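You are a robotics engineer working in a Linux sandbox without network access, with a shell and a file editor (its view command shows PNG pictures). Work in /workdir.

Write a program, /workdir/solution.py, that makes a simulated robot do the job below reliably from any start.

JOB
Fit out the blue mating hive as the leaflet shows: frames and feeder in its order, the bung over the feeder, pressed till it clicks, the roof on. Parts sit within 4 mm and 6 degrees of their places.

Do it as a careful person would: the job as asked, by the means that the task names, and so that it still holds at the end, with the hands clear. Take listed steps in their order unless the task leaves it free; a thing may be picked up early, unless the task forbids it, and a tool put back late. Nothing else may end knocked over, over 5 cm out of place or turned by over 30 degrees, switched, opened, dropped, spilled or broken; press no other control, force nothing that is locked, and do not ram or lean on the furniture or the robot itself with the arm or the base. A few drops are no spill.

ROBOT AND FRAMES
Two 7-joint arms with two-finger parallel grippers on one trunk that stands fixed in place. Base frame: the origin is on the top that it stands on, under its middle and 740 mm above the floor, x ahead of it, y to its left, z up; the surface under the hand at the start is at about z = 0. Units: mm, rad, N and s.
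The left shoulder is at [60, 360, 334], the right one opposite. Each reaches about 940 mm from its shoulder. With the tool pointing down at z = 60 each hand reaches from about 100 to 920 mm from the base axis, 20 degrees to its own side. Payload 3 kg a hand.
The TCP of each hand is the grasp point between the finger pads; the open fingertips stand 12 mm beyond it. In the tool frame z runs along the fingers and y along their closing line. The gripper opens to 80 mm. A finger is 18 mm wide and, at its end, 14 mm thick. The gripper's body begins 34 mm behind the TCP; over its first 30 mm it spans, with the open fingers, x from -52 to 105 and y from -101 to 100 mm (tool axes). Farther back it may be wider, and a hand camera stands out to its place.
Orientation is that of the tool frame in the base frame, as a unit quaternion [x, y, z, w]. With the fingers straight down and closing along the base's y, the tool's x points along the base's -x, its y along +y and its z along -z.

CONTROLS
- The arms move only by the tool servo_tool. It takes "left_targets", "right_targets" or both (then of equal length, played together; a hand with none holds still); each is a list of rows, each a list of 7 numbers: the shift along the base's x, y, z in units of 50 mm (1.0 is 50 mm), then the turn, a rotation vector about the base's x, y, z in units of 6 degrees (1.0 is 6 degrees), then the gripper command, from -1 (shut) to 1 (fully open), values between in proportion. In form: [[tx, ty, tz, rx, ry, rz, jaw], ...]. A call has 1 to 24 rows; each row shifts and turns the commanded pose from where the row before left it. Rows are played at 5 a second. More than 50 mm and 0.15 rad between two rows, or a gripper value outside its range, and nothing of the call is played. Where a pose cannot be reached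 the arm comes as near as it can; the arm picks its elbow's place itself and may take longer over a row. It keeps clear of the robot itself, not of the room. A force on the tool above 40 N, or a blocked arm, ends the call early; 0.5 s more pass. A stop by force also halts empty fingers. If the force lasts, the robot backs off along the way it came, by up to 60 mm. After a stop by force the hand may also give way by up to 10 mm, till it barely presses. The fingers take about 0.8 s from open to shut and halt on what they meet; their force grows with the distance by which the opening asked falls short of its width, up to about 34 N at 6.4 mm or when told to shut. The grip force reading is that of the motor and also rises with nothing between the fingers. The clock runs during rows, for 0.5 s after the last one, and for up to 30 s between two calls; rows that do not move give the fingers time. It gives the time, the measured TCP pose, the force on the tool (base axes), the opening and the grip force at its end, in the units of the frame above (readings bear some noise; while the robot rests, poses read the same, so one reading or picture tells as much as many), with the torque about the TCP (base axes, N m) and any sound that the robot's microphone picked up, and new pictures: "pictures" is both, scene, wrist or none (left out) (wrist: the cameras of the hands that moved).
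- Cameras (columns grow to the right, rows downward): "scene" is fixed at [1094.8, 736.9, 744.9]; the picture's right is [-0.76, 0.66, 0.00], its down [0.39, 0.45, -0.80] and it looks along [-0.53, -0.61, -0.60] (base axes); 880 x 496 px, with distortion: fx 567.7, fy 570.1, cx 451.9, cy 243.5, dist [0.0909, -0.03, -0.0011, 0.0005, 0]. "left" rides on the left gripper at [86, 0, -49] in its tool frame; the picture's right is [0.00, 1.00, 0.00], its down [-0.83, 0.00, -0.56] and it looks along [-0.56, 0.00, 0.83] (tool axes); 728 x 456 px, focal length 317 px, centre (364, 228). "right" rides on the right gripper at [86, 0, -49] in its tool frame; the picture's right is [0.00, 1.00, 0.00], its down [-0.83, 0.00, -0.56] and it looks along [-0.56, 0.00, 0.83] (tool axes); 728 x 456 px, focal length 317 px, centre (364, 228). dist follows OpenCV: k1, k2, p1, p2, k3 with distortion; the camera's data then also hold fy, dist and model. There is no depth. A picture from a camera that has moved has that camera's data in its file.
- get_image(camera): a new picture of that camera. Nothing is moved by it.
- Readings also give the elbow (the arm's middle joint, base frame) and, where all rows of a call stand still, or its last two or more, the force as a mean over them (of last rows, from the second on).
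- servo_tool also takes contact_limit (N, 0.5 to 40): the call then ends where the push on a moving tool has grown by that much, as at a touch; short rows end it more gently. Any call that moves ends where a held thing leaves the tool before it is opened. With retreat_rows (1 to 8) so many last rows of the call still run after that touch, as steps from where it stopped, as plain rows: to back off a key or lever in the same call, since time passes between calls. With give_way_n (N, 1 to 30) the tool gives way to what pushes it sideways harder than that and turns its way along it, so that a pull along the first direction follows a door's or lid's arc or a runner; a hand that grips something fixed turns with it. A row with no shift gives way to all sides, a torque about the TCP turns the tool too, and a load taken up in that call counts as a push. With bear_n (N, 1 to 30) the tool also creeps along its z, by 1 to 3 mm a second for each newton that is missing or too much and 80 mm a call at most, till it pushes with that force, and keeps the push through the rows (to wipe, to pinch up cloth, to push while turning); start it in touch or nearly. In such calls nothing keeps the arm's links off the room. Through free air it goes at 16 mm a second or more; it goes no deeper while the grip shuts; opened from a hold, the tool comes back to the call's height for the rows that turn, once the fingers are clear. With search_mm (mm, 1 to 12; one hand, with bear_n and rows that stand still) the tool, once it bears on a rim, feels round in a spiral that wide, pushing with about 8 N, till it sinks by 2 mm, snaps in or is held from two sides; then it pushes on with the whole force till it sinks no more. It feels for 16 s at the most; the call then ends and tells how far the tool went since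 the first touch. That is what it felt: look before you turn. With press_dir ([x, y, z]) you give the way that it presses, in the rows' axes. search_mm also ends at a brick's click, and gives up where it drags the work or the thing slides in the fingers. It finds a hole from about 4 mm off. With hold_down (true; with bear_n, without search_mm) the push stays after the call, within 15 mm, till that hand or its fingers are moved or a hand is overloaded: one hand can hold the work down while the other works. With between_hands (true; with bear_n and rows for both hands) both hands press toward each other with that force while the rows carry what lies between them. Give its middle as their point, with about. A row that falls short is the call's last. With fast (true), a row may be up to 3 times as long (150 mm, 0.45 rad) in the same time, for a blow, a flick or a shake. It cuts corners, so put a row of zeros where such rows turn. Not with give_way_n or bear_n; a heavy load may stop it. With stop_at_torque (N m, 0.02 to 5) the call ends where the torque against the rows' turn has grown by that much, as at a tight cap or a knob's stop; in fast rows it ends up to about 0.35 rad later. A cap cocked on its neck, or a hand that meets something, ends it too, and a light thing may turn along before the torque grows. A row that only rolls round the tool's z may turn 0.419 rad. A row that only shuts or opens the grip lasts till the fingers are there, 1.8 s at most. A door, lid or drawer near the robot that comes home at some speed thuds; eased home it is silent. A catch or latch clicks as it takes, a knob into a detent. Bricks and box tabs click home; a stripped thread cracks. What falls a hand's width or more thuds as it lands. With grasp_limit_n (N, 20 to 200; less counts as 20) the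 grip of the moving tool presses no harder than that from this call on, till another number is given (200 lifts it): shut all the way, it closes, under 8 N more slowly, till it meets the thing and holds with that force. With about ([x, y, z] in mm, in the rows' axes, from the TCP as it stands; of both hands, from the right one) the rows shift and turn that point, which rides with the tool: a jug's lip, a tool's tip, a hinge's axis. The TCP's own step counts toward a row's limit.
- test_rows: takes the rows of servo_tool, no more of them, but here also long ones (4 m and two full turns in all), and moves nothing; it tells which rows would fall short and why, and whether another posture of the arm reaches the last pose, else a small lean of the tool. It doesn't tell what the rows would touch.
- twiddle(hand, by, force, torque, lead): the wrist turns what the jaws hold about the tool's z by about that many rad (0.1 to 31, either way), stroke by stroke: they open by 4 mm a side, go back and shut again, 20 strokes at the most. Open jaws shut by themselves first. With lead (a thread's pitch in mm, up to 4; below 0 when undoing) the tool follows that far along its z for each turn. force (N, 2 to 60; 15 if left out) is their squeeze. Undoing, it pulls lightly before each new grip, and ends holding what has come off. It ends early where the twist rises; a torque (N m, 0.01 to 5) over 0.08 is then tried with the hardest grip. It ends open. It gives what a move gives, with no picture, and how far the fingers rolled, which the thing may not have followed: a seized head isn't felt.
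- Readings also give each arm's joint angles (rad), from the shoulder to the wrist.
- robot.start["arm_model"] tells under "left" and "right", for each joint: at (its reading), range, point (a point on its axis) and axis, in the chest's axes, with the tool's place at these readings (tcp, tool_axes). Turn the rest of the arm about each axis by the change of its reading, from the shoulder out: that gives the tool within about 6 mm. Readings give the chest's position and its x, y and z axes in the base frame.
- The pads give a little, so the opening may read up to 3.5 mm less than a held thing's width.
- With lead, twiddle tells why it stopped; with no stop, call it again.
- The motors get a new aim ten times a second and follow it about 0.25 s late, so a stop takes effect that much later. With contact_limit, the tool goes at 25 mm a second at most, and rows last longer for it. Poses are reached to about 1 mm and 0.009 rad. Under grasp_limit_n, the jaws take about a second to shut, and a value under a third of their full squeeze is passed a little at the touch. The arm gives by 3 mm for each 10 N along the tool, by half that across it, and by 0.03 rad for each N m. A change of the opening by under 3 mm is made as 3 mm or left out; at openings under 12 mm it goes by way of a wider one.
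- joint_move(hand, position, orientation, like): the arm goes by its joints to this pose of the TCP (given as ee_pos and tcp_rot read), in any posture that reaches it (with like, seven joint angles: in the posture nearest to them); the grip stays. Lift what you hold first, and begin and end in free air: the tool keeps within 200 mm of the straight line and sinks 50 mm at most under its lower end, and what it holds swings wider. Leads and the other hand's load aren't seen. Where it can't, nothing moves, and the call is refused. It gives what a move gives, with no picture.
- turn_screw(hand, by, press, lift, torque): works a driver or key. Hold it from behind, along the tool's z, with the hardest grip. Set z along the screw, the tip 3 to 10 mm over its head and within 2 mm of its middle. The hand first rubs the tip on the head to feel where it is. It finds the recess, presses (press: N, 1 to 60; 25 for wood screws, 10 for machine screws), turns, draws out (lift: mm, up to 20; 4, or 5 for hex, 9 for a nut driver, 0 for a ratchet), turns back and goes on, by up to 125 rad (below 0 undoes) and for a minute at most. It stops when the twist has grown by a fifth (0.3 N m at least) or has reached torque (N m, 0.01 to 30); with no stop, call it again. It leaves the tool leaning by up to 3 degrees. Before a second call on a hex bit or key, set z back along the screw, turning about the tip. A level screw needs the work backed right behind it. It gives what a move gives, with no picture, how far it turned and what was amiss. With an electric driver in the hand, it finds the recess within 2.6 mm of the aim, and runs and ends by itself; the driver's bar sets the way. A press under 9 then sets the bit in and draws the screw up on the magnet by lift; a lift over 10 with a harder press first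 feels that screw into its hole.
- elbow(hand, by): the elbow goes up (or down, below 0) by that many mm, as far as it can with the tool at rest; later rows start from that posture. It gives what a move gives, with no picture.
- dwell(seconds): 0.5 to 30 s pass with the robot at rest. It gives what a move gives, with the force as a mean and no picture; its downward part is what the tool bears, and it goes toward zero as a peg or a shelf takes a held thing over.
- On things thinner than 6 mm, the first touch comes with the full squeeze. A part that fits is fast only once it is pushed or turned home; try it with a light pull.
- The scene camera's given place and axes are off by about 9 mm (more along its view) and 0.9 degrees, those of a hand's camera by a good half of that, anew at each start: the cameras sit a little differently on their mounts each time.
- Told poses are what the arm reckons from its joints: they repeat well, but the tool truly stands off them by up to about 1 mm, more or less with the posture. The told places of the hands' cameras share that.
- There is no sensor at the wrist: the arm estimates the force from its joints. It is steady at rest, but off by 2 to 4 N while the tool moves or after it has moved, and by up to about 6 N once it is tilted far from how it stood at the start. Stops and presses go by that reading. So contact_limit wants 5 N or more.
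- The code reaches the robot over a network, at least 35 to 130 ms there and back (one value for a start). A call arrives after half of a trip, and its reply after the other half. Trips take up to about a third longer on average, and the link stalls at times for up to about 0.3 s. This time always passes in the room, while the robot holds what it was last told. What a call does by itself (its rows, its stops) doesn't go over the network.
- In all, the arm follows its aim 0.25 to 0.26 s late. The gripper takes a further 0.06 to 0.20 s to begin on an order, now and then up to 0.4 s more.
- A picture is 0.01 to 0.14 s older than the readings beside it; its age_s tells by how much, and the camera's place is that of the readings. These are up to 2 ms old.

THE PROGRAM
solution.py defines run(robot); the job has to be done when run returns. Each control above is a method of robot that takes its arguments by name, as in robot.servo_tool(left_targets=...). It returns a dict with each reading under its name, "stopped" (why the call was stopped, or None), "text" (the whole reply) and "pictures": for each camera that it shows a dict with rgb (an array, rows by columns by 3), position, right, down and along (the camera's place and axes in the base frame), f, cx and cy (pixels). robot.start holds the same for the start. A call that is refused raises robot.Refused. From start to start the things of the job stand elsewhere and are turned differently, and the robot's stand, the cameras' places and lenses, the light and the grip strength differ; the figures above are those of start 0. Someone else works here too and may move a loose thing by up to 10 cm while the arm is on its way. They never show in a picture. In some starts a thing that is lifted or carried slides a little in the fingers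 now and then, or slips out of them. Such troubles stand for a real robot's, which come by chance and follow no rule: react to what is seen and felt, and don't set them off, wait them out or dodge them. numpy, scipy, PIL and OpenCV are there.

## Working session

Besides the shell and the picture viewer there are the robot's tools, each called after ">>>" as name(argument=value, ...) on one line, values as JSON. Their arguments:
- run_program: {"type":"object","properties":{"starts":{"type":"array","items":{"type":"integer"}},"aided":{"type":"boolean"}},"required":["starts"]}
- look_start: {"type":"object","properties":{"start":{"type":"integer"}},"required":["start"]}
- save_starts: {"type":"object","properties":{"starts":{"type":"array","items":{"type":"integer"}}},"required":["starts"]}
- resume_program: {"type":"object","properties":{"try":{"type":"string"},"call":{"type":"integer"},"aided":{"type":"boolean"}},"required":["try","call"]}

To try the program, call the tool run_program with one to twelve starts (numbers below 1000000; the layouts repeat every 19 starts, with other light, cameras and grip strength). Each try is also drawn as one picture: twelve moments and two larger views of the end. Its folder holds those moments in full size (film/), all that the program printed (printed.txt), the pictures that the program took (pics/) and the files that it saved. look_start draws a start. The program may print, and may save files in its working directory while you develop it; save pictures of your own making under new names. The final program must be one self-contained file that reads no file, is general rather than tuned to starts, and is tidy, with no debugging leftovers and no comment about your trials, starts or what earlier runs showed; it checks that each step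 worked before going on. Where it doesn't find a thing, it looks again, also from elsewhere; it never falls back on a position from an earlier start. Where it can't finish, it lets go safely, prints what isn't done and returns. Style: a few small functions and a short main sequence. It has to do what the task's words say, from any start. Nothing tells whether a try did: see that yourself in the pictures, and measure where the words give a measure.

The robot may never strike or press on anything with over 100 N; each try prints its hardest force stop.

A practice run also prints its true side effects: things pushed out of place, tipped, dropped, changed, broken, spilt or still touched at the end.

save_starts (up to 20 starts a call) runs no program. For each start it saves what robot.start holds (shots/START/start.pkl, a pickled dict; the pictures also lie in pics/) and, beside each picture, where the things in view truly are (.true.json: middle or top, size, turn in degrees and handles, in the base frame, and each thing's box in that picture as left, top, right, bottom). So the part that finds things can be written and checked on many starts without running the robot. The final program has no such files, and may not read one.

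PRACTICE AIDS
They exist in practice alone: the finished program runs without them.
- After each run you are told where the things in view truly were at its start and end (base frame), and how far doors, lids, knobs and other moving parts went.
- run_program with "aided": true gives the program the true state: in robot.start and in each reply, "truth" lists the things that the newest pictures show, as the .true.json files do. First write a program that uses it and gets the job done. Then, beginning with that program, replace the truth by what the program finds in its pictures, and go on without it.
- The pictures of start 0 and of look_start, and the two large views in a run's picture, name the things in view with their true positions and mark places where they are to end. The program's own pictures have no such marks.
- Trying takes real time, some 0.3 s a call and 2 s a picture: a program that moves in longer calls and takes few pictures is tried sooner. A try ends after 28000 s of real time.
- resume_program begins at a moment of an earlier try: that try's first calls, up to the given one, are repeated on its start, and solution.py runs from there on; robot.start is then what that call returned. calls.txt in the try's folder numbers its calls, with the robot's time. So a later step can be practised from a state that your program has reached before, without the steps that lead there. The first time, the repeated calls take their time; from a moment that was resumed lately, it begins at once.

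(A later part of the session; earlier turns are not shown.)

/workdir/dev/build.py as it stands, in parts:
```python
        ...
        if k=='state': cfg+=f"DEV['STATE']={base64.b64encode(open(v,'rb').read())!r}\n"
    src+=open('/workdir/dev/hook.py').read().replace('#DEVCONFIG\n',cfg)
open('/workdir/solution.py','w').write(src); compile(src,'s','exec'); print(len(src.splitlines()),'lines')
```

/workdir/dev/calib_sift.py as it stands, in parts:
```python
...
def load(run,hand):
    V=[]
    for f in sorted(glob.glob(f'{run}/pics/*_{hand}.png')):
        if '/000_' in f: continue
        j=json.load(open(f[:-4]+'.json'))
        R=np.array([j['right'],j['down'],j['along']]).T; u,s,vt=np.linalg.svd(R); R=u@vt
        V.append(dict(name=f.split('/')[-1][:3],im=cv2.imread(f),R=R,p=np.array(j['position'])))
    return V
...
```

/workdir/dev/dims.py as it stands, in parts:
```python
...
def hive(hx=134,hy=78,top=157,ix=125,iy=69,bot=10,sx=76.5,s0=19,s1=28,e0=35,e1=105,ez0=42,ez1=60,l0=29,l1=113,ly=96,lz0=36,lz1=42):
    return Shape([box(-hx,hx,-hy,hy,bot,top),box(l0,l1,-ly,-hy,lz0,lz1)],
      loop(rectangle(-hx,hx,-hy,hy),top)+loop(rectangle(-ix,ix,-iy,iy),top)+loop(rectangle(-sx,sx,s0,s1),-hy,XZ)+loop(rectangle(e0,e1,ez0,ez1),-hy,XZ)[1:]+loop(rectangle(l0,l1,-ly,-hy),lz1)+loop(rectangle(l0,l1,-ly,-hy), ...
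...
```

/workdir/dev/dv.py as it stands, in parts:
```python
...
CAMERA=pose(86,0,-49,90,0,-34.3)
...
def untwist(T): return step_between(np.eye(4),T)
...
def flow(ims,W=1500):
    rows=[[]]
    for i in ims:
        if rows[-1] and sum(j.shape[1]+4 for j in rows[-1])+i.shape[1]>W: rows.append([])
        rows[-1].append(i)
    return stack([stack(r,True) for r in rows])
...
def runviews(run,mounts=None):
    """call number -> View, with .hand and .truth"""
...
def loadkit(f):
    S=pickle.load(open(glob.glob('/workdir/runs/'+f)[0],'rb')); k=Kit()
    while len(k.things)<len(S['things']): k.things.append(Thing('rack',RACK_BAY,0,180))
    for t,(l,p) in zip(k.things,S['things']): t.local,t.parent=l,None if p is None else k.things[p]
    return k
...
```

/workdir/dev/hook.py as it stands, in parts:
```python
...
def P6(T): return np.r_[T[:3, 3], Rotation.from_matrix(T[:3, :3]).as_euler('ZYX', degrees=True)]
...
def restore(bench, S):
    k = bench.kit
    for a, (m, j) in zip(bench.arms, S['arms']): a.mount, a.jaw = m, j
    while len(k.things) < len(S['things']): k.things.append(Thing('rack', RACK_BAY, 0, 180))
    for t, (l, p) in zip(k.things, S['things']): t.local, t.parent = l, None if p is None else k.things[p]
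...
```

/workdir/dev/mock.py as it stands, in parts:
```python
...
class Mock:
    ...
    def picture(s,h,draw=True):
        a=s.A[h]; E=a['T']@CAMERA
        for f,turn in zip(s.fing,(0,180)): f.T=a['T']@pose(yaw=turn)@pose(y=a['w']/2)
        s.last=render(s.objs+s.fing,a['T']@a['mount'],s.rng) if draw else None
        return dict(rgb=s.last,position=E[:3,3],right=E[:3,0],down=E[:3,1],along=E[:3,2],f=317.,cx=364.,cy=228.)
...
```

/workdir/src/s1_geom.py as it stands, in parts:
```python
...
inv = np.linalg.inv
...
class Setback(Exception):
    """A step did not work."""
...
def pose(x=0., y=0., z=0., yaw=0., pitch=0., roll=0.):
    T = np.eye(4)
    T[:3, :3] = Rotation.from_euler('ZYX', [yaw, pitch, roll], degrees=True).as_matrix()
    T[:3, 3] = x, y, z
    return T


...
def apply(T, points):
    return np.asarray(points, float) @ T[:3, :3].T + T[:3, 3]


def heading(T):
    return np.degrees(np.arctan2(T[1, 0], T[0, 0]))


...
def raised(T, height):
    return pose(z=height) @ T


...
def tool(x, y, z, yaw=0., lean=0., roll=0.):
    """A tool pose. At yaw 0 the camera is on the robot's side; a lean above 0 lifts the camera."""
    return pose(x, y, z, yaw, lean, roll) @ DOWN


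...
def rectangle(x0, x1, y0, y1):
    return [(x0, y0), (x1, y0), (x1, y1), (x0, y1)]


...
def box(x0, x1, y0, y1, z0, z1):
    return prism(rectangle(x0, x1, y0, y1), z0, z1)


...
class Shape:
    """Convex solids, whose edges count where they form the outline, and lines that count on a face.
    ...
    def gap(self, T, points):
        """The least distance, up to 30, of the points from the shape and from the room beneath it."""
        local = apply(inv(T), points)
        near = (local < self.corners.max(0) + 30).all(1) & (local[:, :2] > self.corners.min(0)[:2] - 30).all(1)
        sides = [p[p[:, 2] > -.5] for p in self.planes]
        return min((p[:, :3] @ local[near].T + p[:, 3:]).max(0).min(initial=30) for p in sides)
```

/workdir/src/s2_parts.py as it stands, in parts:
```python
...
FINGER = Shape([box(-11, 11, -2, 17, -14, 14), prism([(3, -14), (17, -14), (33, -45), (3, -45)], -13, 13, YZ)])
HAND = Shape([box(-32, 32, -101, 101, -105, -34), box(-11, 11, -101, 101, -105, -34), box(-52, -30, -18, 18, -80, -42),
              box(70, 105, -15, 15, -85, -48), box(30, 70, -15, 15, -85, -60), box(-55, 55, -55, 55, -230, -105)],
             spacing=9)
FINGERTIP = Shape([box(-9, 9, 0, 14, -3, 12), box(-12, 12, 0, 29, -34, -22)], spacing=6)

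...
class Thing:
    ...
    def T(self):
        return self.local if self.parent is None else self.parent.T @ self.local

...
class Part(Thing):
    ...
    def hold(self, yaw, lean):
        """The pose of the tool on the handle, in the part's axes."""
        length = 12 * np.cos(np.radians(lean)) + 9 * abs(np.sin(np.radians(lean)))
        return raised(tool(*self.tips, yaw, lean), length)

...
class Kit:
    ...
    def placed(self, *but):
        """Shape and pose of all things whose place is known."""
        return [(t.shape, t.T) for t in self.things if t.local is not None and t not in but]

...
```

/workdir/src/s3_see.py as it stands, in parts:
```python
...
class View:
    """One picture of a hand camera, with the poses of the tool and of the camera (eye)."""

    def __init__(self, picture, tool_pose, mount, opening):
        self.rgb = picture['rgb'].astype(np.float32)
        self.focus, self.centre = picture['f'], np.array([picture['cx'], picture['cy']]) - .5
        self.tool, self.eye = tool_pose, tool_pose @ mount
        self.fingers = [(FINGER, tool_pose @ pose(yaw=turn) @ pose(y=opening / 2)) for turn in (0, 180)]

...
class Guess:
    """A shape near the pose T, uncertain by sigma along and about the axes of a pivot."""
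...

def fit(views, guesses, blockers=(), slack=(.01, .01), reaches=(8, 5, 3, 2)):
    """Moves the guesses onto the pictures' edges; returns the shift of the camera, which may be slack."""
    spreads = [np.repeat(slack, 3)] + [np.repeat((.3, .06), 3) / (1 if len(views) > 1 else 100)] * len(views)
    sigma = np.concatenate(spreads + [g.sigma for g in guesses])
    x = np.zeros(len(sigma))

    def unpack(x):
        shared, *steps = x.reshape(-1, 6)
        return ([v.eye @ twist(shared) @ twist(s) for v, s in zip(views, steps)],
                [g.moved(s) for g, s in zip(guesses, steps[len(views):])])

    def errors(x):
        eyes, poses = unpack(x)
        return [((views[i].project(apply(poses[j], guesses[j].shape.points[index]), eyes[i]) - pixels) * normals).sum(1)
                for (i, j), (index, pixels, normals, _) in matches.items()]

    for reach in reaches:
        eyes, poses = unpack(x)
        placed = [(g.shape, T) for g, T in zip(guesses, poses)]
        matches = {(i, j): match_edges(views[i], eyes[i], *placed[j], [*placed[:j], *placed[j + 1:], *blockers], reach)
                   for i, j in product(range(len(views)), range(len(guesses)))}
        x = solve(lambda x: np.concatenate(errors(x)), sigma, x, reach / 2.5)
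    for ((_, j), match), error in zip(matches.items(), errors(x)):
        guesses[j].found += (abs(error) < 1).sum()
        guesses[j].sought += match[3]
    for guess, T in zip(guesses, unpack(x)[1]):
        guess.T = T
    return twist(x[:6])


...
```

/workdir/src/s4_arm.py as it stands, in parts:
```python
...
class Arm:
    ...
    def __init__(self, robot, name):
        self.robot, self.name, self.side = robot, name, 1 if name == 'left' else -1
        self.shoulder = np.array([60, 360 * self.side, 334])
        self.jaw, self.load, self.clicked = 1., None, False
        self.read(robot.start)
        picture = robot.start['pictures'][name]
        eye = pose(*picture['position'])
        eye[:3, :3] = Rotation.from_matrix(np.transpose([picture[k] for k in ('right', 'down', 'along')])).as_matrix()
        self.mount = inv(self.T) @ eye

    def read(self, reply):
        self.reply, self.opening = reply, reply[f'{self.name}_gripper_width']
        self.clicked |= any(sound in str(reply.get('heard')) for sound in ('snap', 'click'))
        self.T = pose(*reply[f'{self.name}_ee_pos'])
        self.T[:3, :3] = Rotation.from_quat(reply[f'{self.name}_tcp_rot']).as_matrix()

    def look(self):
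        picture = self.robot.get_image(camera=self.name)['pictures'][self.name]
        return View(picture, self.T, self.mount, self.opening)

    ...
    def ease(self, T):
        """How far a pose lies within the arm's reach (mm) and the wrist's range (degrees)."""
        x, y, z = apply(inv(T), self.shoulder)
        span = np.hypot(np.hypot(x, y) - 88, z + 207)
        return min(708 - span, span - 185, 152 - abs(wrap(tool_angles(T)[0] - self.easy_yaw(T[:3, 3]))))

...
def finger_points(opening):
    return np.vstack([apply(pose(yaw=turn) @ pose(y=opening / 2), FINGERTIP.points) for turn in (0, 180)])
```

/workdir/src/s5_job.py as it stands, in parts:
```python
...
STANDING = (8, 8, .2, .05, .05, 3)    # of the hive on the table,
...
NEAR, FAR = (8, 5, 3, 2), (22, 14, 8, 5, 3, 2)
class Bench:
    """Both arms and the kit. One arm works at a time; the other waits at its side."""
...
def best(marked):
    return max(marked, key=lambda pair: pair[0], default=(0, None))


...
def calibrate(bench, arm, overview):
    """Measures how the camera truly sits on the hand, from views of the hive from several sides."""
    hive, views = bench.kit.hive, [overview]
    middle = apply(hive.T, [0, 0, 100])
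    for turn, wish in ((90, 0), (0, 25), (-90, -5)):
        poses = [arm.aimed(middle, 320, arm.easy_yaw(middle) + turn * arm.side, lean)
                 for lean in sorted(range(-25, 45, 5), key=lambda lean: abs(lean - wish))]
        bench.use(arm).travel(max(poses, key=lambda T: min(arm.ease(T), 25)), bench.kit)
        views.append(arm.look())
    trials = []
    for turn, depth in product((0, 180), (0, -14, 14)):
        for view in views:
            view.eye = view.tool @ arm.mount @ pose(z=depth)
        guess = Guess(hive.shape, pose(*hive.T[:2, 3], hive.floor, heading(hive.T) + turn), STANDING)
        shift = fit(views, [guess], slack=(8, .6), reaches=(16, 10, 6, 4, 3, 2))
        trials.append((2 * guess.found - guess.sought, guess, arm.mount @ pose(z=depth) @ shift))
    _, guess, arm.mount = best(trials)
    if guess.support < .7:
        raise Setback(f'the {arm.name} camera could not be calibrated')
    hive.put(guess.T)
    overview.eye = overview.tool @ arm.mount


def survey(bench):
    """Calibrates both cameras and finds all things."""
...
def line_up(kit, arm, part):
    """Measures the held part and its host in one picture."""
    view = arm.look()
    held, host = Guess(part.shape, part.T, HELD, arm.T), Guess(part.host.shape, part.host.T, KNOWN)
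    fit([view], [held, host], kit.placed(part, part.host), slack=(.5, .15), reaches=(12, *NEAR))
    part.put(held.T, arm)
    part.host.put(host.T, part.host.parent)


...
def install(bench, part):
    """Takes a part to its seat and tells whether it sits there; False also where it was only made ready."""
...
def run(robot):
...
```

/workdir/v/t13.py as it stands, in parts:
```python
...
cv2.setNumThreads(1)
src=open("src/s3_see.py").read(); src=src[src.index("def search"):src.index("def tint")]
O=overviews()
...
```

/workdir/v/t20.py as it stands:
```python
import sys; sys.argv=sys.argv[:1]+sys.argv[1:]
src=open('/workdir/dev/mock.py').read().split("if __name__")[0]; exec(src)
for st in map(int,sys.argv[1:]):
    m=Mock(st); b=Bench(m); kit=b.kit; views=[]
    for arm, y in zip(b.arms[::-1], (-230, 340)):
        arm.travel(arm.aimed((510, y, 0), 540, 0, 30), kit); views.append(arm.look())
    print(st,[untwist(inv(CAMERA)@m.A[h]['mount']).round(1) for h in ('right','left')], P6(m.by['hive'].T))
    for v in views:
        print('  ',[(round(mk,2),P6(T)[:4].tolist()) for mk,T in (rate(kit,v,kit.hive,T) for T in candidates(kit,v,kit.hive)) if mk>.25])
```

```bash
cd /workdir; export OMP_NUM_THREADS=1; python3 - <<'E'
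import re
p='src/s3_see.py'; s=open(p).read()
s=s.replace('''    def __init__(self, picture, tool_pose, mount, opening):
        self.rgb = picture['rgb'].astype(np.float32)''','''    def __init__(self, picture, tool_pose, mount, opening, slack=(.5, .15)):
        self.rgb, self.slack = picture['rgb'].astype(np.float32), slack''')
s=s.replace('''def fit(views, guesses, blockers=(), slack=(.01, .01), reaches=(8, 5, 3, 2)):
    """Moves the guesses onto the pictures' edges; returns the shift of the camera, which may be slack."""
    spreads = [np.repeat(slack, 3)]''','''def fit(views, guesses, blockers=(), reaches=(8, 5, 3, 2)):
    """Moves the guesses onto the pictures' edges; returns how the camera moved within its slack."""
    spreads = [np.repeat(views[0].slack, 3)]''')
open(p,'w').write(s)
p='src/s4_arm.py'; s=open(p).read()
s=s.replace("self.mount = inv(self.T) @ eye","self.mount, self.slack = inv(self.T) @ eye, (8, .6)")
s=s.replace("return View(picture, self.T, self.mount, self.opening)","return View(picture, self.T, self.mount, self.opening, self.slack)")
open(p,'w').write(s)
p='src/s5_job.py'; s=open(p).read()
s=s.replace("shift = fit(views, [guess], slack=(8, .6), reaches=(16, 10, 6, 4, 3, 2))","shift = fit(views, [guess], reaches=(16, 10, 6, 4, 3, 2))")
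s=s.replace("""    overview.eye = overview.tool @ arm.mount
""","""    arm.slack = overview.slack = (.5, .15)
    overview.eye = overview.tool @ arm.mount
""")
s=s.replace("kit.placed(part, part.host), slack=(.5, .15), reaches=(12, *NEAR))","kit.placed(part, part.host), (12, *NEAR))")
open(p,'w').write(s)
p='dev/hook.py'; s=open(p).read()
s=s.replace("a.mount, a.jaw = m, j","a.mount, a.jaw, a.slack = m, j, (.5, .15)")
open(p,'w').write(s)
E
python3 v/t20.py 4 23 | cut -c1-200
cat > v/t21.py <<'E'
import sys
src=open('/workdir/dev/mock.py').read().split("if __name__")[0]; exec(src)
_plan=plan
def plan(bench,part,holds,goals):
    c=_plan(bench,part,holds,goals)
    if not c:
        print('NOPLAN',part.name,P6(part.T),'goal',P6(goals[0][0]))
        kit=bench.kit
        def who(T):
            body, tips = apply(T, HAND.points), apply(T, finger_points(part.opening))
            return min([(round(min(t.shape.gap(t.T,body),t.shape.gap(t.T,tips)+8)),t.name) for t in kit.things if t is not part]+[(round(body[:,2].min()-10),'table')])
        for yaw,lean in holds:
            h=part.hold(yaw,lean); s=part.T@h
            print('   ',yaw,lean,'start',who(s),[round(a.ease(s)) for a in bench.arms],[round(a.ease(raised(s,60))) for a in bench.arms],'goal',[(who(T@h),[round(a.ease(T@h)) for a in bench.arms]) for T in goals[0]])
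    return c
def attempt(bench,part):
    for _ in range(3):
        if install(bench,part): return
    raise Setback('x')
for st in map(int,sys.argv[1:]):
    print('==',st); m=Mock(st); run(m)
E
python3 v/t21.py 5 12 | grep -v -e ' seat ' | cut -c1-200
```

```text
4 [array([ -1.9,   0.4, -12.9,   0.1,   0.1,   0.6]), array([-2. , -0.5, 13.3,  0.2, -0.6, -0. ])] [374.  235.3   0.   88.    0.    0. ]
   [(np.float64(0.8), [373.6, 228.3, -0.7, 88.5]), (np.float64(0.36), [375.0, 139.8, 0.1, 89.2]), (np.float64(0.47), [375.2, 203.1, 0.1, 89.0]), (np.float64(0.41), [375.1, 167.4, 0.1, 89.0]), (np.floa
   [(np.float64(0.54), [378.0, 240.5, -0.2, 88.1]), (np.float64(0.42), [378.4, 278.6, -0.1, 88.1]), (np.float64(0.32), [381.8, 314.0, 0.1, 87.5]), (np.float64(0.28), [374.5, 353.0, 0.1, 92.0]), (np.fl
23 [array([ 2.7,  1.8,  6.6,  0.3,  0.1, -0.2]), array([ 1.7,  0.7, -0.5, -0.8,  0.2, -0.7])] [374.  235.3   0.   88.    0.    0. ]
   [(np.float64(0.83), [377.8, 237.5, 0.3, 87.7]), (np.float64(0.46), [324.9, 180.1, -0.0, -1.1])]
   [(np.float64(0.84), [367.3, 235.9, 0.0, 87.2]), (np.float64(0.45), [370.8, 271.5, 0.2, 87.5]), (np.float64(0.3), [367.0, 307.2, -0.5, 90.5])]
== 5
   MOCK t=17 !!arms near
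Stopped, as the right camera could not be calibrated. Not fitted: floor slide, entrance block, yellow frame, brown frame, brown frame, yellow frame, yellow frame, frame feeder, crown board, queen cage
== 12
   MOCK t=68 grip left block [ 1.8 -0.3  4.7] [-0. -0.  0.]
   MOCK t=75 down block [625. 438.  16.] 90 drop -1.6
NOPLAN floor slide [600.5 113.8   9.8   0.   -0.5  -0.3] goal [635.  226.7  21.4  88.9   0.   -0. ]
    90 -20 start (-20, 'stand') [-11, 127] [-11, 137] goal [((30, 'brown frame'), [28, -108]), ((6, 'hive body'), [32, 2])]
   MOCK t=84 grip left slide [ 6.1 -0.2  3.4] [-90. -15.   0.]
   MOCK t=95 down slide [628. 227.   9.] 89 drop -1.0
   MOCK t=105 grip left slide [-2.9 -0.5  6.6] [179. -20.  -0.]
NOPLAN entrance block [624.8 438.5  16.3  90.    0.1  -0.2] goal [522.4 298.9  44.8  88.9  -0.    0. ]
    90 -28 start (9, 'crown board') [9, -263] [9, -259] goal [((16, 'rack'), [23, -87]), ((-1, 'rack'), [24, -64])]
   MOCK t=138 grip left block [ 1.8 -0.2  4.5] [ 0. -0.  0.]
   MOCK t=146 down block [603. 297.   9.] 89 drop -1.0
NOPLAN entrance block [603.3 297.2   8.8  88.9   0.1   0. ] goal [522.4 298.9  44.8  88.9  -0.    0. ]
    90 -28 start (9, 'table') [22, -146] [22, -141] goal [((16, 'rack'), [23, -87]), ((-1, 'rack'), [24, -64])]
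   MOCK t=153 grip left block [ 2.1 -0.1  4.3] [-1.  0. -0.]
   MOCK t=160 down block [604. 297.   9.] 89 drop -1.3
NOPLAN entrance block [603.5 297.3   8.9  89.    0.   -0. ] goal [522.4 298.9  44.8  88.9  -0.    0. ]
    90 -28 start (9, 'table') [22, -146] [22, -141] goal [((16, 'rack'), [23, -87]), ((-1, 'rack'), [24, -64])]
   MOCK t=168 grip left block [ 1.6 -0.   4.4] [-1.  0.  0.]
   MOCK t=175 down block [604. 297.   9.] 89 drop -1.2
Stopped, as x. Not fitted: entrance block, yellow frame, brown frame, brown frame, yellow frame, yellow frame, frame feeder, crown board, queen cage, bung, roof
```

```bash
cd /workdir; export OMP_NUM_THREADS=1; cat > v/t22.py <<'E'
exec(open('dev/dv.py').read())
ims=[]
for st,h in ((0,'left'),(9,'left'),(1,'left'),(16,'right'),(12,'right'),(2,'right')):
    d=pickle.load(open(f'shots/{st}/start.pkl','rb')); p=d['pictures']['scene']; T=tool(*d[h+'_ee_pos'])
    R=np.array([p['right'],p['down'],p['along']]); K=np.array([[p['f'],0,p['cx']],[0,p.get('fy',p['f']),p['cy']],[0,0,1]])
    def pr(P): return cv2.projectPoints((apply(T,P)-p['position'])@R.T,np.zeros(3),np.zeros(3),K,np.array(p.get('dist',[0]*5),float))[0][:,0]
    sc=4; im=cv2.resize(p['rgb'][...,::-1],None,fx=sc,fy=sc,interpolation=cv2.INTER_CUBIC)
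    for z in (-34,-105):
        q=pr(np.array([[x,y,z] for x,y in rectangle(-32,32,-101,101)],float))*sc
        cv2.polylines(im,[q.astype(int)],True,(255,0,255),1)
    c=(pr(np.array([[0,0,-60.]]))[0]*sc).astype(int); a=np.maximum(c-(250,200),0)
    ims.append(im[a[1]:a[1]+400,a[0]:a[0]+500])
cv2.imwrite('v/a.png',flow(ims,1520))
E
python3 v/t22.py
```

```text
(no output)
```

View /workdir/v/a.png

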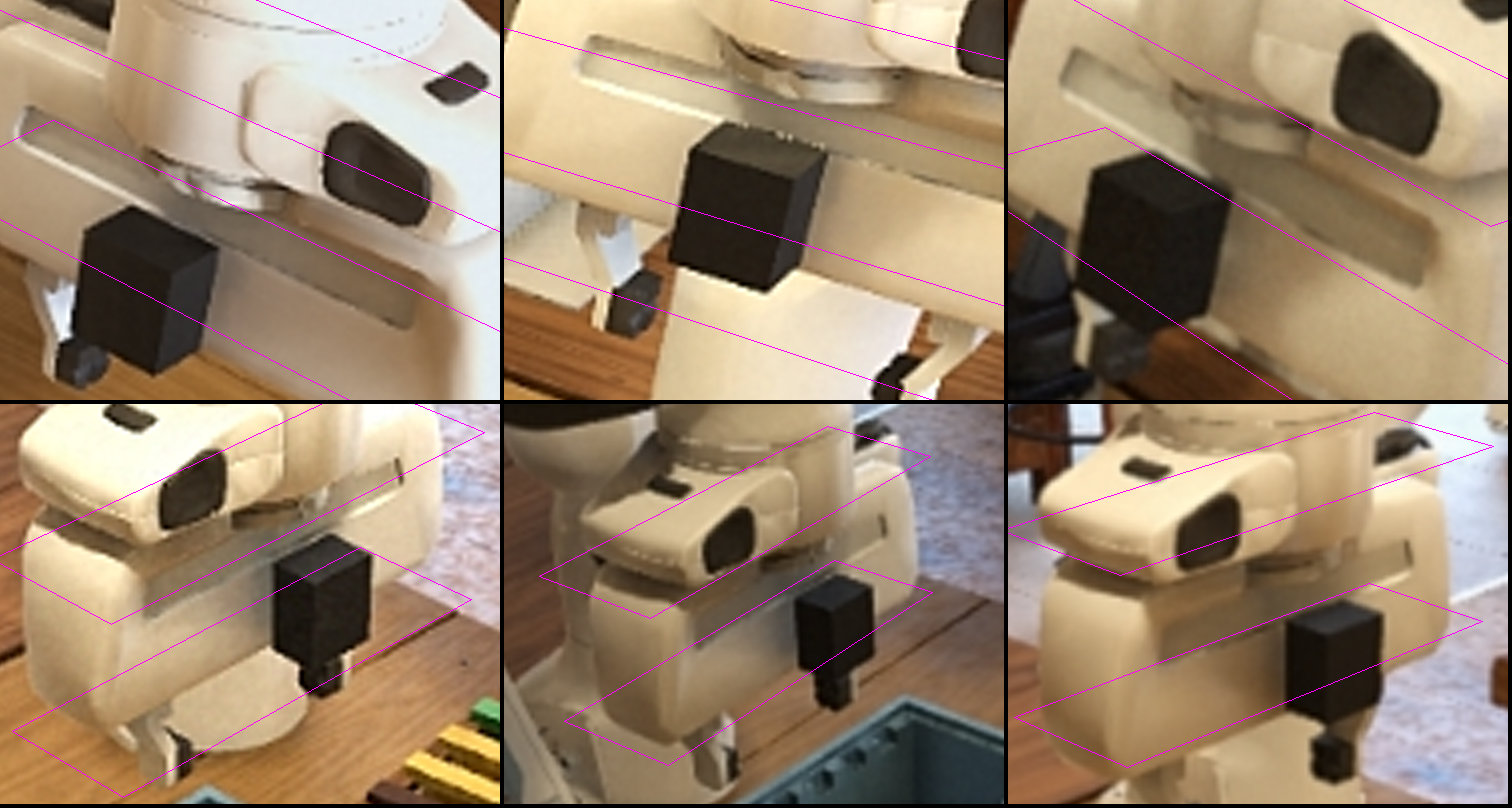

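```bash
cd /workdir; export OMP_NUM_THREADS=1; python3 - <<'E'
p='src/s1_geom.py'; s=open(p).read()
old=s[s.index("HAND = Shape("):s.index("FINGERTIP =")] if "HAND = Shape(" in s else None
if old is None:
    p='src/s2_parts.py'; s=open(p).read(); old=s[s.index("HAND = Shape("):s.index("FINGERTIP =")]
s=s.replace(old,'''HAND = Shape([box(-23, 23, -101, 101, -105, -34), box(-8, 8, -101, 101, -105, -34), box(-52, 32, -18, 18, -80, -42),
              box(70, 105, -15, 15, -85, -48), box(30, 70, -15, 15, -85, -60), box(-55, 55, -55, 55, -230, -105)],
             spacing=9)
''')
open(p,'w').write(s); print(p)
E
cat v/t5.py | head -30; cat > v/t23.py <<'E'
import sys
src=open('/workdir/dev/mock.py').read().split("if __name__")[0]; exec(src)
_fit=fit
def fit(views,guesses,*a,**k):
    B=guesses[0].T; o=_fit(views,guesses,*a,**k)
    if len(views)>1: print('   ',P6(B)[:4],'->',P6(guesses[0].T)[:4],guesses[0].found,guesses[0].sought,untwist(o).round(1))
    return o
for st in map(int,sys.argv[1:]):
    m=Mock(st); b=Bench(m)
    print(st,[untwist(inv(CAMERA)@m.A[h]['mount']).round(1) for h in ('right','left')], P6(m.by['hive'].T))
    try: survey(b)
    except Setback as e: print(e)
E
python3 v/t23.py 5
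```

```text
src/s2_parts.py
src=open('/workdir/dev/mock.py').read().split("if __name__")[0]; exec(src)
for st in map(int,sys.argv[1:]):
    m=Mock(st); b=Bench(m)
    try: survey(b)
    except Setback as e: print(e)
    k=b.kit; out=[]
    for t in k.things[:14]:
        if t.local is None: continue
        o=min((o for o in m.objs if o.n in SH),key=lambda o:norm((o.T-t.T)[:3,3])); e=untwist(inv(o.T)@t.T)
        if norm(e[:3])>2.5 or o.n not in t.name.replace('frame feeder','green'): out.append(f'{t.name}~{o.n} {e.round(0)}')
    print(st,'t %.0f pics %d'%(m.t,m.pics),[round(norm(untwist(inv(m.A[a.name]['mount'])@a.mount)[:3]),1) for a in b.arms],*out)
5 [array([-1.7, -2.4,  6. ,  0.6,  0.1, -0.4]), array([-2.4, -4. , -2. ,  0.1,  0.4,  0. ])] [306.8 268.    0.  179.    0.    0. ]
   MOCK t=17 !!arms near
    [316.6 268.1   0.  179.1] -> [315.9 267.9   0.  178. ] 1185 1852 [ 0.6 -2.9  6.2  0.5 -0.2  0.5]
    [316.6 268.1   0.  179.1] -> [309.6 268.1   0.  178.7] 1137 1811 [ 4.9  1.6  7.   0.6 -0.8 -0.5]
    [316.6 268.1   0.  179.1] -> [314.7 268.   -0.  179.1] 1087 1848 [-6.6  2.7 -3.6  0.4  0.6 -0.3]
    [316.6 268.1   0.   -0.9] -> [315.9 267.9   0.   -2. ] 1163 2031 [ 0.5 -3.   6.3  0.5 -0.2  0.5]
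    [316.6 268.1   0.   -0.9] -> [309.5 268.    0.   -1.2] 1111 2009 [ 3.6  1.2  7.   0.5 -0.6 -0.5]
    [316.6 268.1   0.   -0.9] -> [313.9 268.   -0.   -1. ] 1060 2030 [-5.6  2.3 -4.1  0.5  0.5 -0.2]
the right camera could not be calibrated
```

```bash
cd /workdir; export OMP_NUM_THREADS=1; python3 - <<'E'
p='src/s5_job.py'; s=open(p).read()
old=s[s.index("    trials = []\n    for turn, depth"):s.index("    if guess.support < .7:")]
s=s.replace(old,'''    trials, spread = [], np.diag([9, 9, 14])
    for (x, y, depth), turn in product([(0, 0, 0), *spread, *-spread], (0, 180)):
        for view in views:
            view.eye = view.tool @ arm.mount @ pose(z=depth)
        guess = Guess(hive.shape, pose(*hive.T[:2, 3] + (x, y), hive.floor, heading(hive.T) + turn), STANDING)
        shift = fit(views, [guess], reaches=(16, 10, 6, 4, 3, 2))
        trials.append((2 * guess.found - guess.sought, (guess, arm.mount @ pose(z=depth) @ shift)))
    guess, arm.mount = best(trials)[1]
''')
open(p,'w').write(s)
E
(python3 v/t5.py 5 24 43 62 15 34 53 18 37 56 > v/m1.txt 2>&1 & python3 v/t5.py 4 23 42 0 1 2 3 6 7 8  > v/m2.txt 2>&1; wait); cat v/m1.txt v/m2.txt | grep -v 'arms near' | cut -c1-200;  python3 v/t21.py 5 12 15 18| grep -v -e ' seat ' -e ' grip ' | cut -c1-200
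```

```text
5 t 32 pics 8 [np.float64(0.2), np.float64(0.3)] queen cage~cage [-3. -0. -3.  0. -0. -1.]
24 t 32 pics 8 [np.float64(0.2), np.float64(0.3)] queen cage~cage [-3. -1. -3.  0. -0. -0.] bung~bung [  2.  -0.   1.  -0.  -0. -93.]
43 t 32 pics 8 [np.float64(0.4), np.float64(0.1)] queen cage~cage [ 2. -1. -3. -0. -0. -0.]
62 t 32 pics 8 [np.float64(0.3), np.float64(0.3)] queen cage~cage [-2. -1. -3.  0. -0. -0.]
15 t 32 pics 8 [np.float64(0.2), np.float64(0.1)]
the hive body is not to be seen
34 t 40 pics 11 [np.float64(20.9), np.float64(1.9)]
53 t 59 pics 14 [np.float64(0.6), np.float64(0.2)]
18 t 32 pics 8 [np.float64(0.3), np.float64(0.1)] queen cage~cage [-3. -0. -3. -0. -0. -0.]
the right camera could not be calibrated
37 t 27 pics 7 [np.float64(10.9), np.float64(12.1)] hive body~hive [-9.  4. -1.  0.  0.  0.]
the hive body is not to be seen
56 t 42 pics 11 [np.float64(14.6), np.float64(12.6)]
the hive body is not to be seen
4 t 43 pics 12 [np.float64(13.5), np.float64(13.0)]
23 t 32 pics 8 [np.float64(0.3), np.float64(0.1)] crown board~crown [-2.  1. -2. -0. -0. -0.] bung~bung [  3.   1.   1.  -0.  -0. -94.]
42 t 32 pics 8 [np.float64(0.6), np.float64(0.4)] crown board~crown [-1.  2. -2.  0.  0. -0.]
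0 t 37 pics 9 [np.float64(0.2), np.float64(0.1)]
1 t 33 pics 8 [np.float64(0.2), np.float64(0.2)]
2 t 32 pics 8 [np.float64(0.1), np.float64(0.1)]
3 t 32 pics 8 [np.float64(0.2), np.float64(0.3)] floor slide~slide [-1. -3. -2.  2.  0. -0.]
the hive body is not to be seen
6 t 39 pics 10 [np.float64(21.3), np.float64(5.4)]
7 t 33 pics 8 [np.float64(0.0), np.float64(0.1)] floor slide~slide [ 3. -1. -1. -0.  1. -1.]
8 t 32 pics 8 [np.float64(0.3), np.float64(0.3)] bung~bung [  3.  -0.   1.   0.  -0. -92.]
== 5
   MOCK t=17 !!arms near
   MOCK t=61 down hive [409. 236.  -1.] 90 drop -0.8
   MOCK t=88 down block [613. 435.  16.] 90 drop -1.7
NOPLAN floor slide [573.  126.2   9.9 -10.1  -0.1  -0.3] goal [649.7 235.   21.3  89.9  -0.   -0. ]
    90 -20 start (-7, 'hive body') [-1, 145] [-1, 145] goal [((30, 'brown frame'), [28, -126]), ((6, 'hive body'), [32, -13])]
NOPLAN floor slide [573.  126.2   9.9 -10.1  -0.1  -0.3] goal [642.7 235.   10.   89.9  -0.   -0. ]
    90 0 start (-8, 'hive body') [-1, 108] [-1, 115] goal [((30, 'brown frame'), [28, -68])]
    90 15 start (-10, 'hive body') [-1, 65] [-1, 71] goal [((30, 'brown frame'), [28, -36])]
    90 -15 start (-8, 'hive body') [-1, 142] [-1, 145] goal [((30, 'brown frame'), [28, -108])]
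    -90 0 start (-8, 'hive body') [125, -21] [125, -21] goal [((30, 'brown frame'), [96, -68])]
    -90 15 start (-8, 'hive body') [125, -21] [125, -21] goal [((30, 'brown frame'), [96, -108])]
    -90 -15 start (-10, 'hive body') [125, -21] [125, -21] goal [((30, 'brown frame'), [96, -36])]
Stopped, as the floor slide cannot be taken. Not fitted: floor slide, entrance block, yellow frame, brown frame, brown frame, yellow frame, yellow frame, frame feeder, crown board, queen cage, bung, r
== 12
   MOCK t=75 down block [625. 438.  16.] 90 drop -1.7
NOPLAN floor slide [600.4 113.8   9.8   0.   -0.5  -0.3] goal [635.  226.7  21.4  88.9   0.   -0. ]
    90 -20 start (-20, 'stand') [-11, 127] [-11, 137] goal [((30, 'brown frame'), [28, -108]), ((6, 'hive body'), [32, 2])]
   MOCK t=95 down slide [628. 227.   9.] 89 drop -1.1
NOPLAN entrance block [624.8 438.5  16.2  90.    0.1  -0.2] goal [522.3 299.   44.8  88.9   0.   -0. ]
    90 -28 start (9, 'crown board') [9, -263] [9, -259] goal [((23, 'rack'), [23, -87]), ((-1, 'rack'), [24, -64])]
   MOCK t=146 down block [603. 297.   9.] 89 drop -1.0
NOPLAN entrance block [603.1 297.3   8.8  89.    0.1  -0. ] goal [522.3 299.   44.8  88.9   0.   -0. ]
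    90 -28 start (9, 'table') [22, -146] [22, -141] goal [((23, 'rack'), [23, -87]), ((-1, 'rack'), [24, -64])]
   MOCK t=160 down block [603. 297.   9.] 89 drop -1.0
NOPLAN entrance block [603.3 297.4   8.8  89.    0.    0. ] goal [522.3 299.   44.8  88.9   0.   -0. ]
    90 -28 start (9, 'table') [22, -146] [22, -141] goal [((23, 'rack'), [23, -87]), ((-1, 'rack'), [24, -64])]
   MOCK t=175 down block [604. 297.   9.] 89 drop -1.1
Stopped, as x. Not fitted: entrance block, yellow frame, brown frame, brown frame, yellow frame, yellow frame, frame feeder, crown board, queen cage, bung, roof
== 15
   MOCK t=16 !!arms near
   MOCK t=61 down hive [400. 268.  -1.] 90 drop -1.0
   MOCK t=87 down block [550. 551.  16.] 90 drop -1.7
NOPLAN floor slide [587.5 129.3  10.   -1.1  -0.2  -0.9] goal [640.3 268.7  21.3  90.1  -0.   -0. ]
    90 -20 start (-3, 'stand') [-9, 128] [-9, 138] goal [((30, 'brown frame'), [26, -141]), ((6, 'hive body'), [28, -32])]
   MOCK t=107 down slide [633. 269.   9.] 90 drop -1.3
NOPLAN entrance block [550.  551.4  16.2  90.   -0.1  -0.1] goal [526.3 338.5  44.9  90.1   0.   -0. ]
    90 -28 start (9, 'crown board') [-3, -307] [-3, -303] goal [((30, 'brown frame'), [20, -122]), ((6, 'hive body'), [20, -98])]
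   MOCK t=158 down block [607. 338.   9.] 90 drop -1.0
NOPLAN crown board [544.2 636.3   9.7  94.   -0.1  -0.1] goal [400.4 268.2 249.9  90.1  -0.   -0. ]
    90 0 start (30, 'brown frame') [-10, -332] [-10, -328] goal [((30, 'brown frame'), [29, 49]), ((19, 'brown frame'), [29, 64])]
    90 15 start (11, 'rack') [-10, -308] [-10, -304] goal [((30, 'brown frame'), [29, 74]), ((19, 'brown frame'), [27, 79])]
    90 -15 start (30, 'brown frame') [-10, -359] [-10, -356] goal [((30, 'brown frame'), [29, 21]), ((19, 'brown frame'), [29, 36])]
    -90 0 start (-9, 'rack') [134, -332] [134, -328] goal [((30, 'brown frame'), [95, 45]), ((19, 'brown frame'), [79, 45])]
    -90 15 start (1, 'rack') [134, -359] [134, -356] goal [((30, 'brown frame'), [95, 21]), ((19, 'brown frame'), [95, 36])]
    -90 -15 start (-7, 'rack') [134, -308] [134, -304] goal [((30, 'brown frame'), [57, 45]), ((19, 'brown frame'), [27, 45])]
Stopped, as the crown board cannot be taken. Not fitted: crown board, queen cage, bung, roof
== 18
   MOCK t=61 down hive [390. 272.  -1.] 90 drop -0.7
   MOCK t=94 down block [602. 507.  16.] 90 drop -2.2
NOPLAN floor slide [575.  132.    9.2 -83.1   0.    0. ] goal [629.6 271.9  21.3  89.9   0.    0. ]
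    90 -20 start (-8, 'hive body') [74, 68] [74, 68] goal [((30, 'brown frame'), [25, -135]), ((6, 'hive body'), [28, -28])]
   MOCK t=118 down slide [622. 272.   9.] 90 drop -1.0
NOPLAN entrance block [602.3 506.7  15.9  89.9  -0.   -0. ] goal [515.7 342.4  44.8  89.9   0.   -0. ]
    90 -28 start (9, 'crown board') [2, -302] [2, -298] goal [((23, 'rack'), [19, -117]), ((1, 'rack'), [19, -94])]
   MOCK t=168 down block [597. 342.   9.] 90 drop -1.3
NOPLAN entrance block [596.7 342.    8.5  89.9  -0.   -0.1] goal [515.7 342.4  44.8  89.9   0.   -0. ]
    90 -28 start (9, 'table') [19, -174] [19, -169] goal [((23, 'rack'), [19, -117]), ((1, 'rack'), [19, -94])]
   MOCK t=183 down block [596. 342.   9.] 90 drop -0.9
NOPLAN entrance block [596.5 342.3   8.9  90.1   0.1  -0. ] goal [515.7 342.4  44.8  89.9   0.   -0. ]
    90 -28 start (9, 'table') [19, -175] [19, -170] goal [((23, 'rack'), [19, -117]), ((1, 'rack'), [19, -94])]
   MOCK t=198 down block [597. 342.   9.] 90 drop -0.7
Stopped, as x. Not fitted: entrance block, yellow frame, brown frame, brown frame, yellow frame, yellow frame, frame feeder, crown board, queen cage, bung, roof
```

```bash
cd /workdir; export OMP_NUM_THREADS=1; cat > v/t24.py <<'E'
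exec(open('dev/dv.py').read())
for d in sorted(set(r.split('/')[-2] for r in glob.glob('runs/*/state_*.pkl'))):
    S=pickle.load(open(sorted(glob.glob(f'runs/{d}/state_*.pkl'))[0],'rb')); V=runviews(d); k=loadkit(sorted(glob.glob(f'runs/{d}/state_*.pkl'))[0][5:])
    out=[]
    for h in ('right','left'):
        vs=[v for n,v in V.items() if v.hand==h][:4]; g=Guess(k.hive.shape,k.hive.T,STANDING); fit(vs,[g]); out.append(round(g.support,2))
    print(d,[untwist(inv(CAMERA)@m).round(1) for m,_ in S['arms']],out)
E
python3 v/t24.py; for r in 007_start0 007_start6 007_start9; do grep -h -e 'line_up' -e '===' runs/$r/trace.txt | grep -v '^#' | awk '/===/{printf "\n%s %s: ",$3,$4;next}{printf "%s %s  ",$2,$3}'; done
```

```text
007_start0 [array([ 3.6, -0.1, -6.9,  0.5,  0.3,  0.2]), array([ 4.7,  2.1, 13.1,  0.2, -0.3, -0.4])] [np.float64(0.97), np.float64(0.96)]
007_start1 [array([ 4.5, -2. ,  5.5,  0.5,  0.3, -0.4]), array([-5.3,  0.1,  0.8,  0.6, -0.1, -0.3])] [np.float64(0.98), np.float64(0.96)]
007_start6 [array([-1. ,  3.2,  9.2,  0.1,  0.1,  0. ]), array([ 1.7, -1.6, -7.1,  0.5,  0. ,  0. ])] [np.float64(0.97), np.float64(0.97)]
007_start9 [array([-1. ,  0.8, -0.8,  0.4,  0. , -0.1]), array([-4.6, -0.2, -5.8,  0. , -0.5, -0.4])] [np.float64(0.97), np.float64(0.97)]

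crown board: wood 144/198  blue 149/157  wood 191/198  blue 102/118  
queen cage: orange 59/89  wood 180/197  orange 59/89  wood 213/235  
bung from: brown 14/23  wood 152/182  brown 15/23  wood 113/142  
crown board: wood 81/114  blue 73/75  wood 97/114  blue 68/95  
queen cage: orange 62/77  wood 263/305  orange 60/77  wood 178/213  
bung from: brown 14/22  wood 120/131  brown 18/22  wood 89/103  
roof from: metal 159/161  blue 0/0  
yellow frame: yellow 49/54  blue 475/513  yellow 50/54  blue 253/321  
brown frame: brown 50/59  blue 605/655  brown 54/60  blue 347/399  
brown frame: brown 53/60  blue 613/678  brown 50/60  blue 330/408  
```

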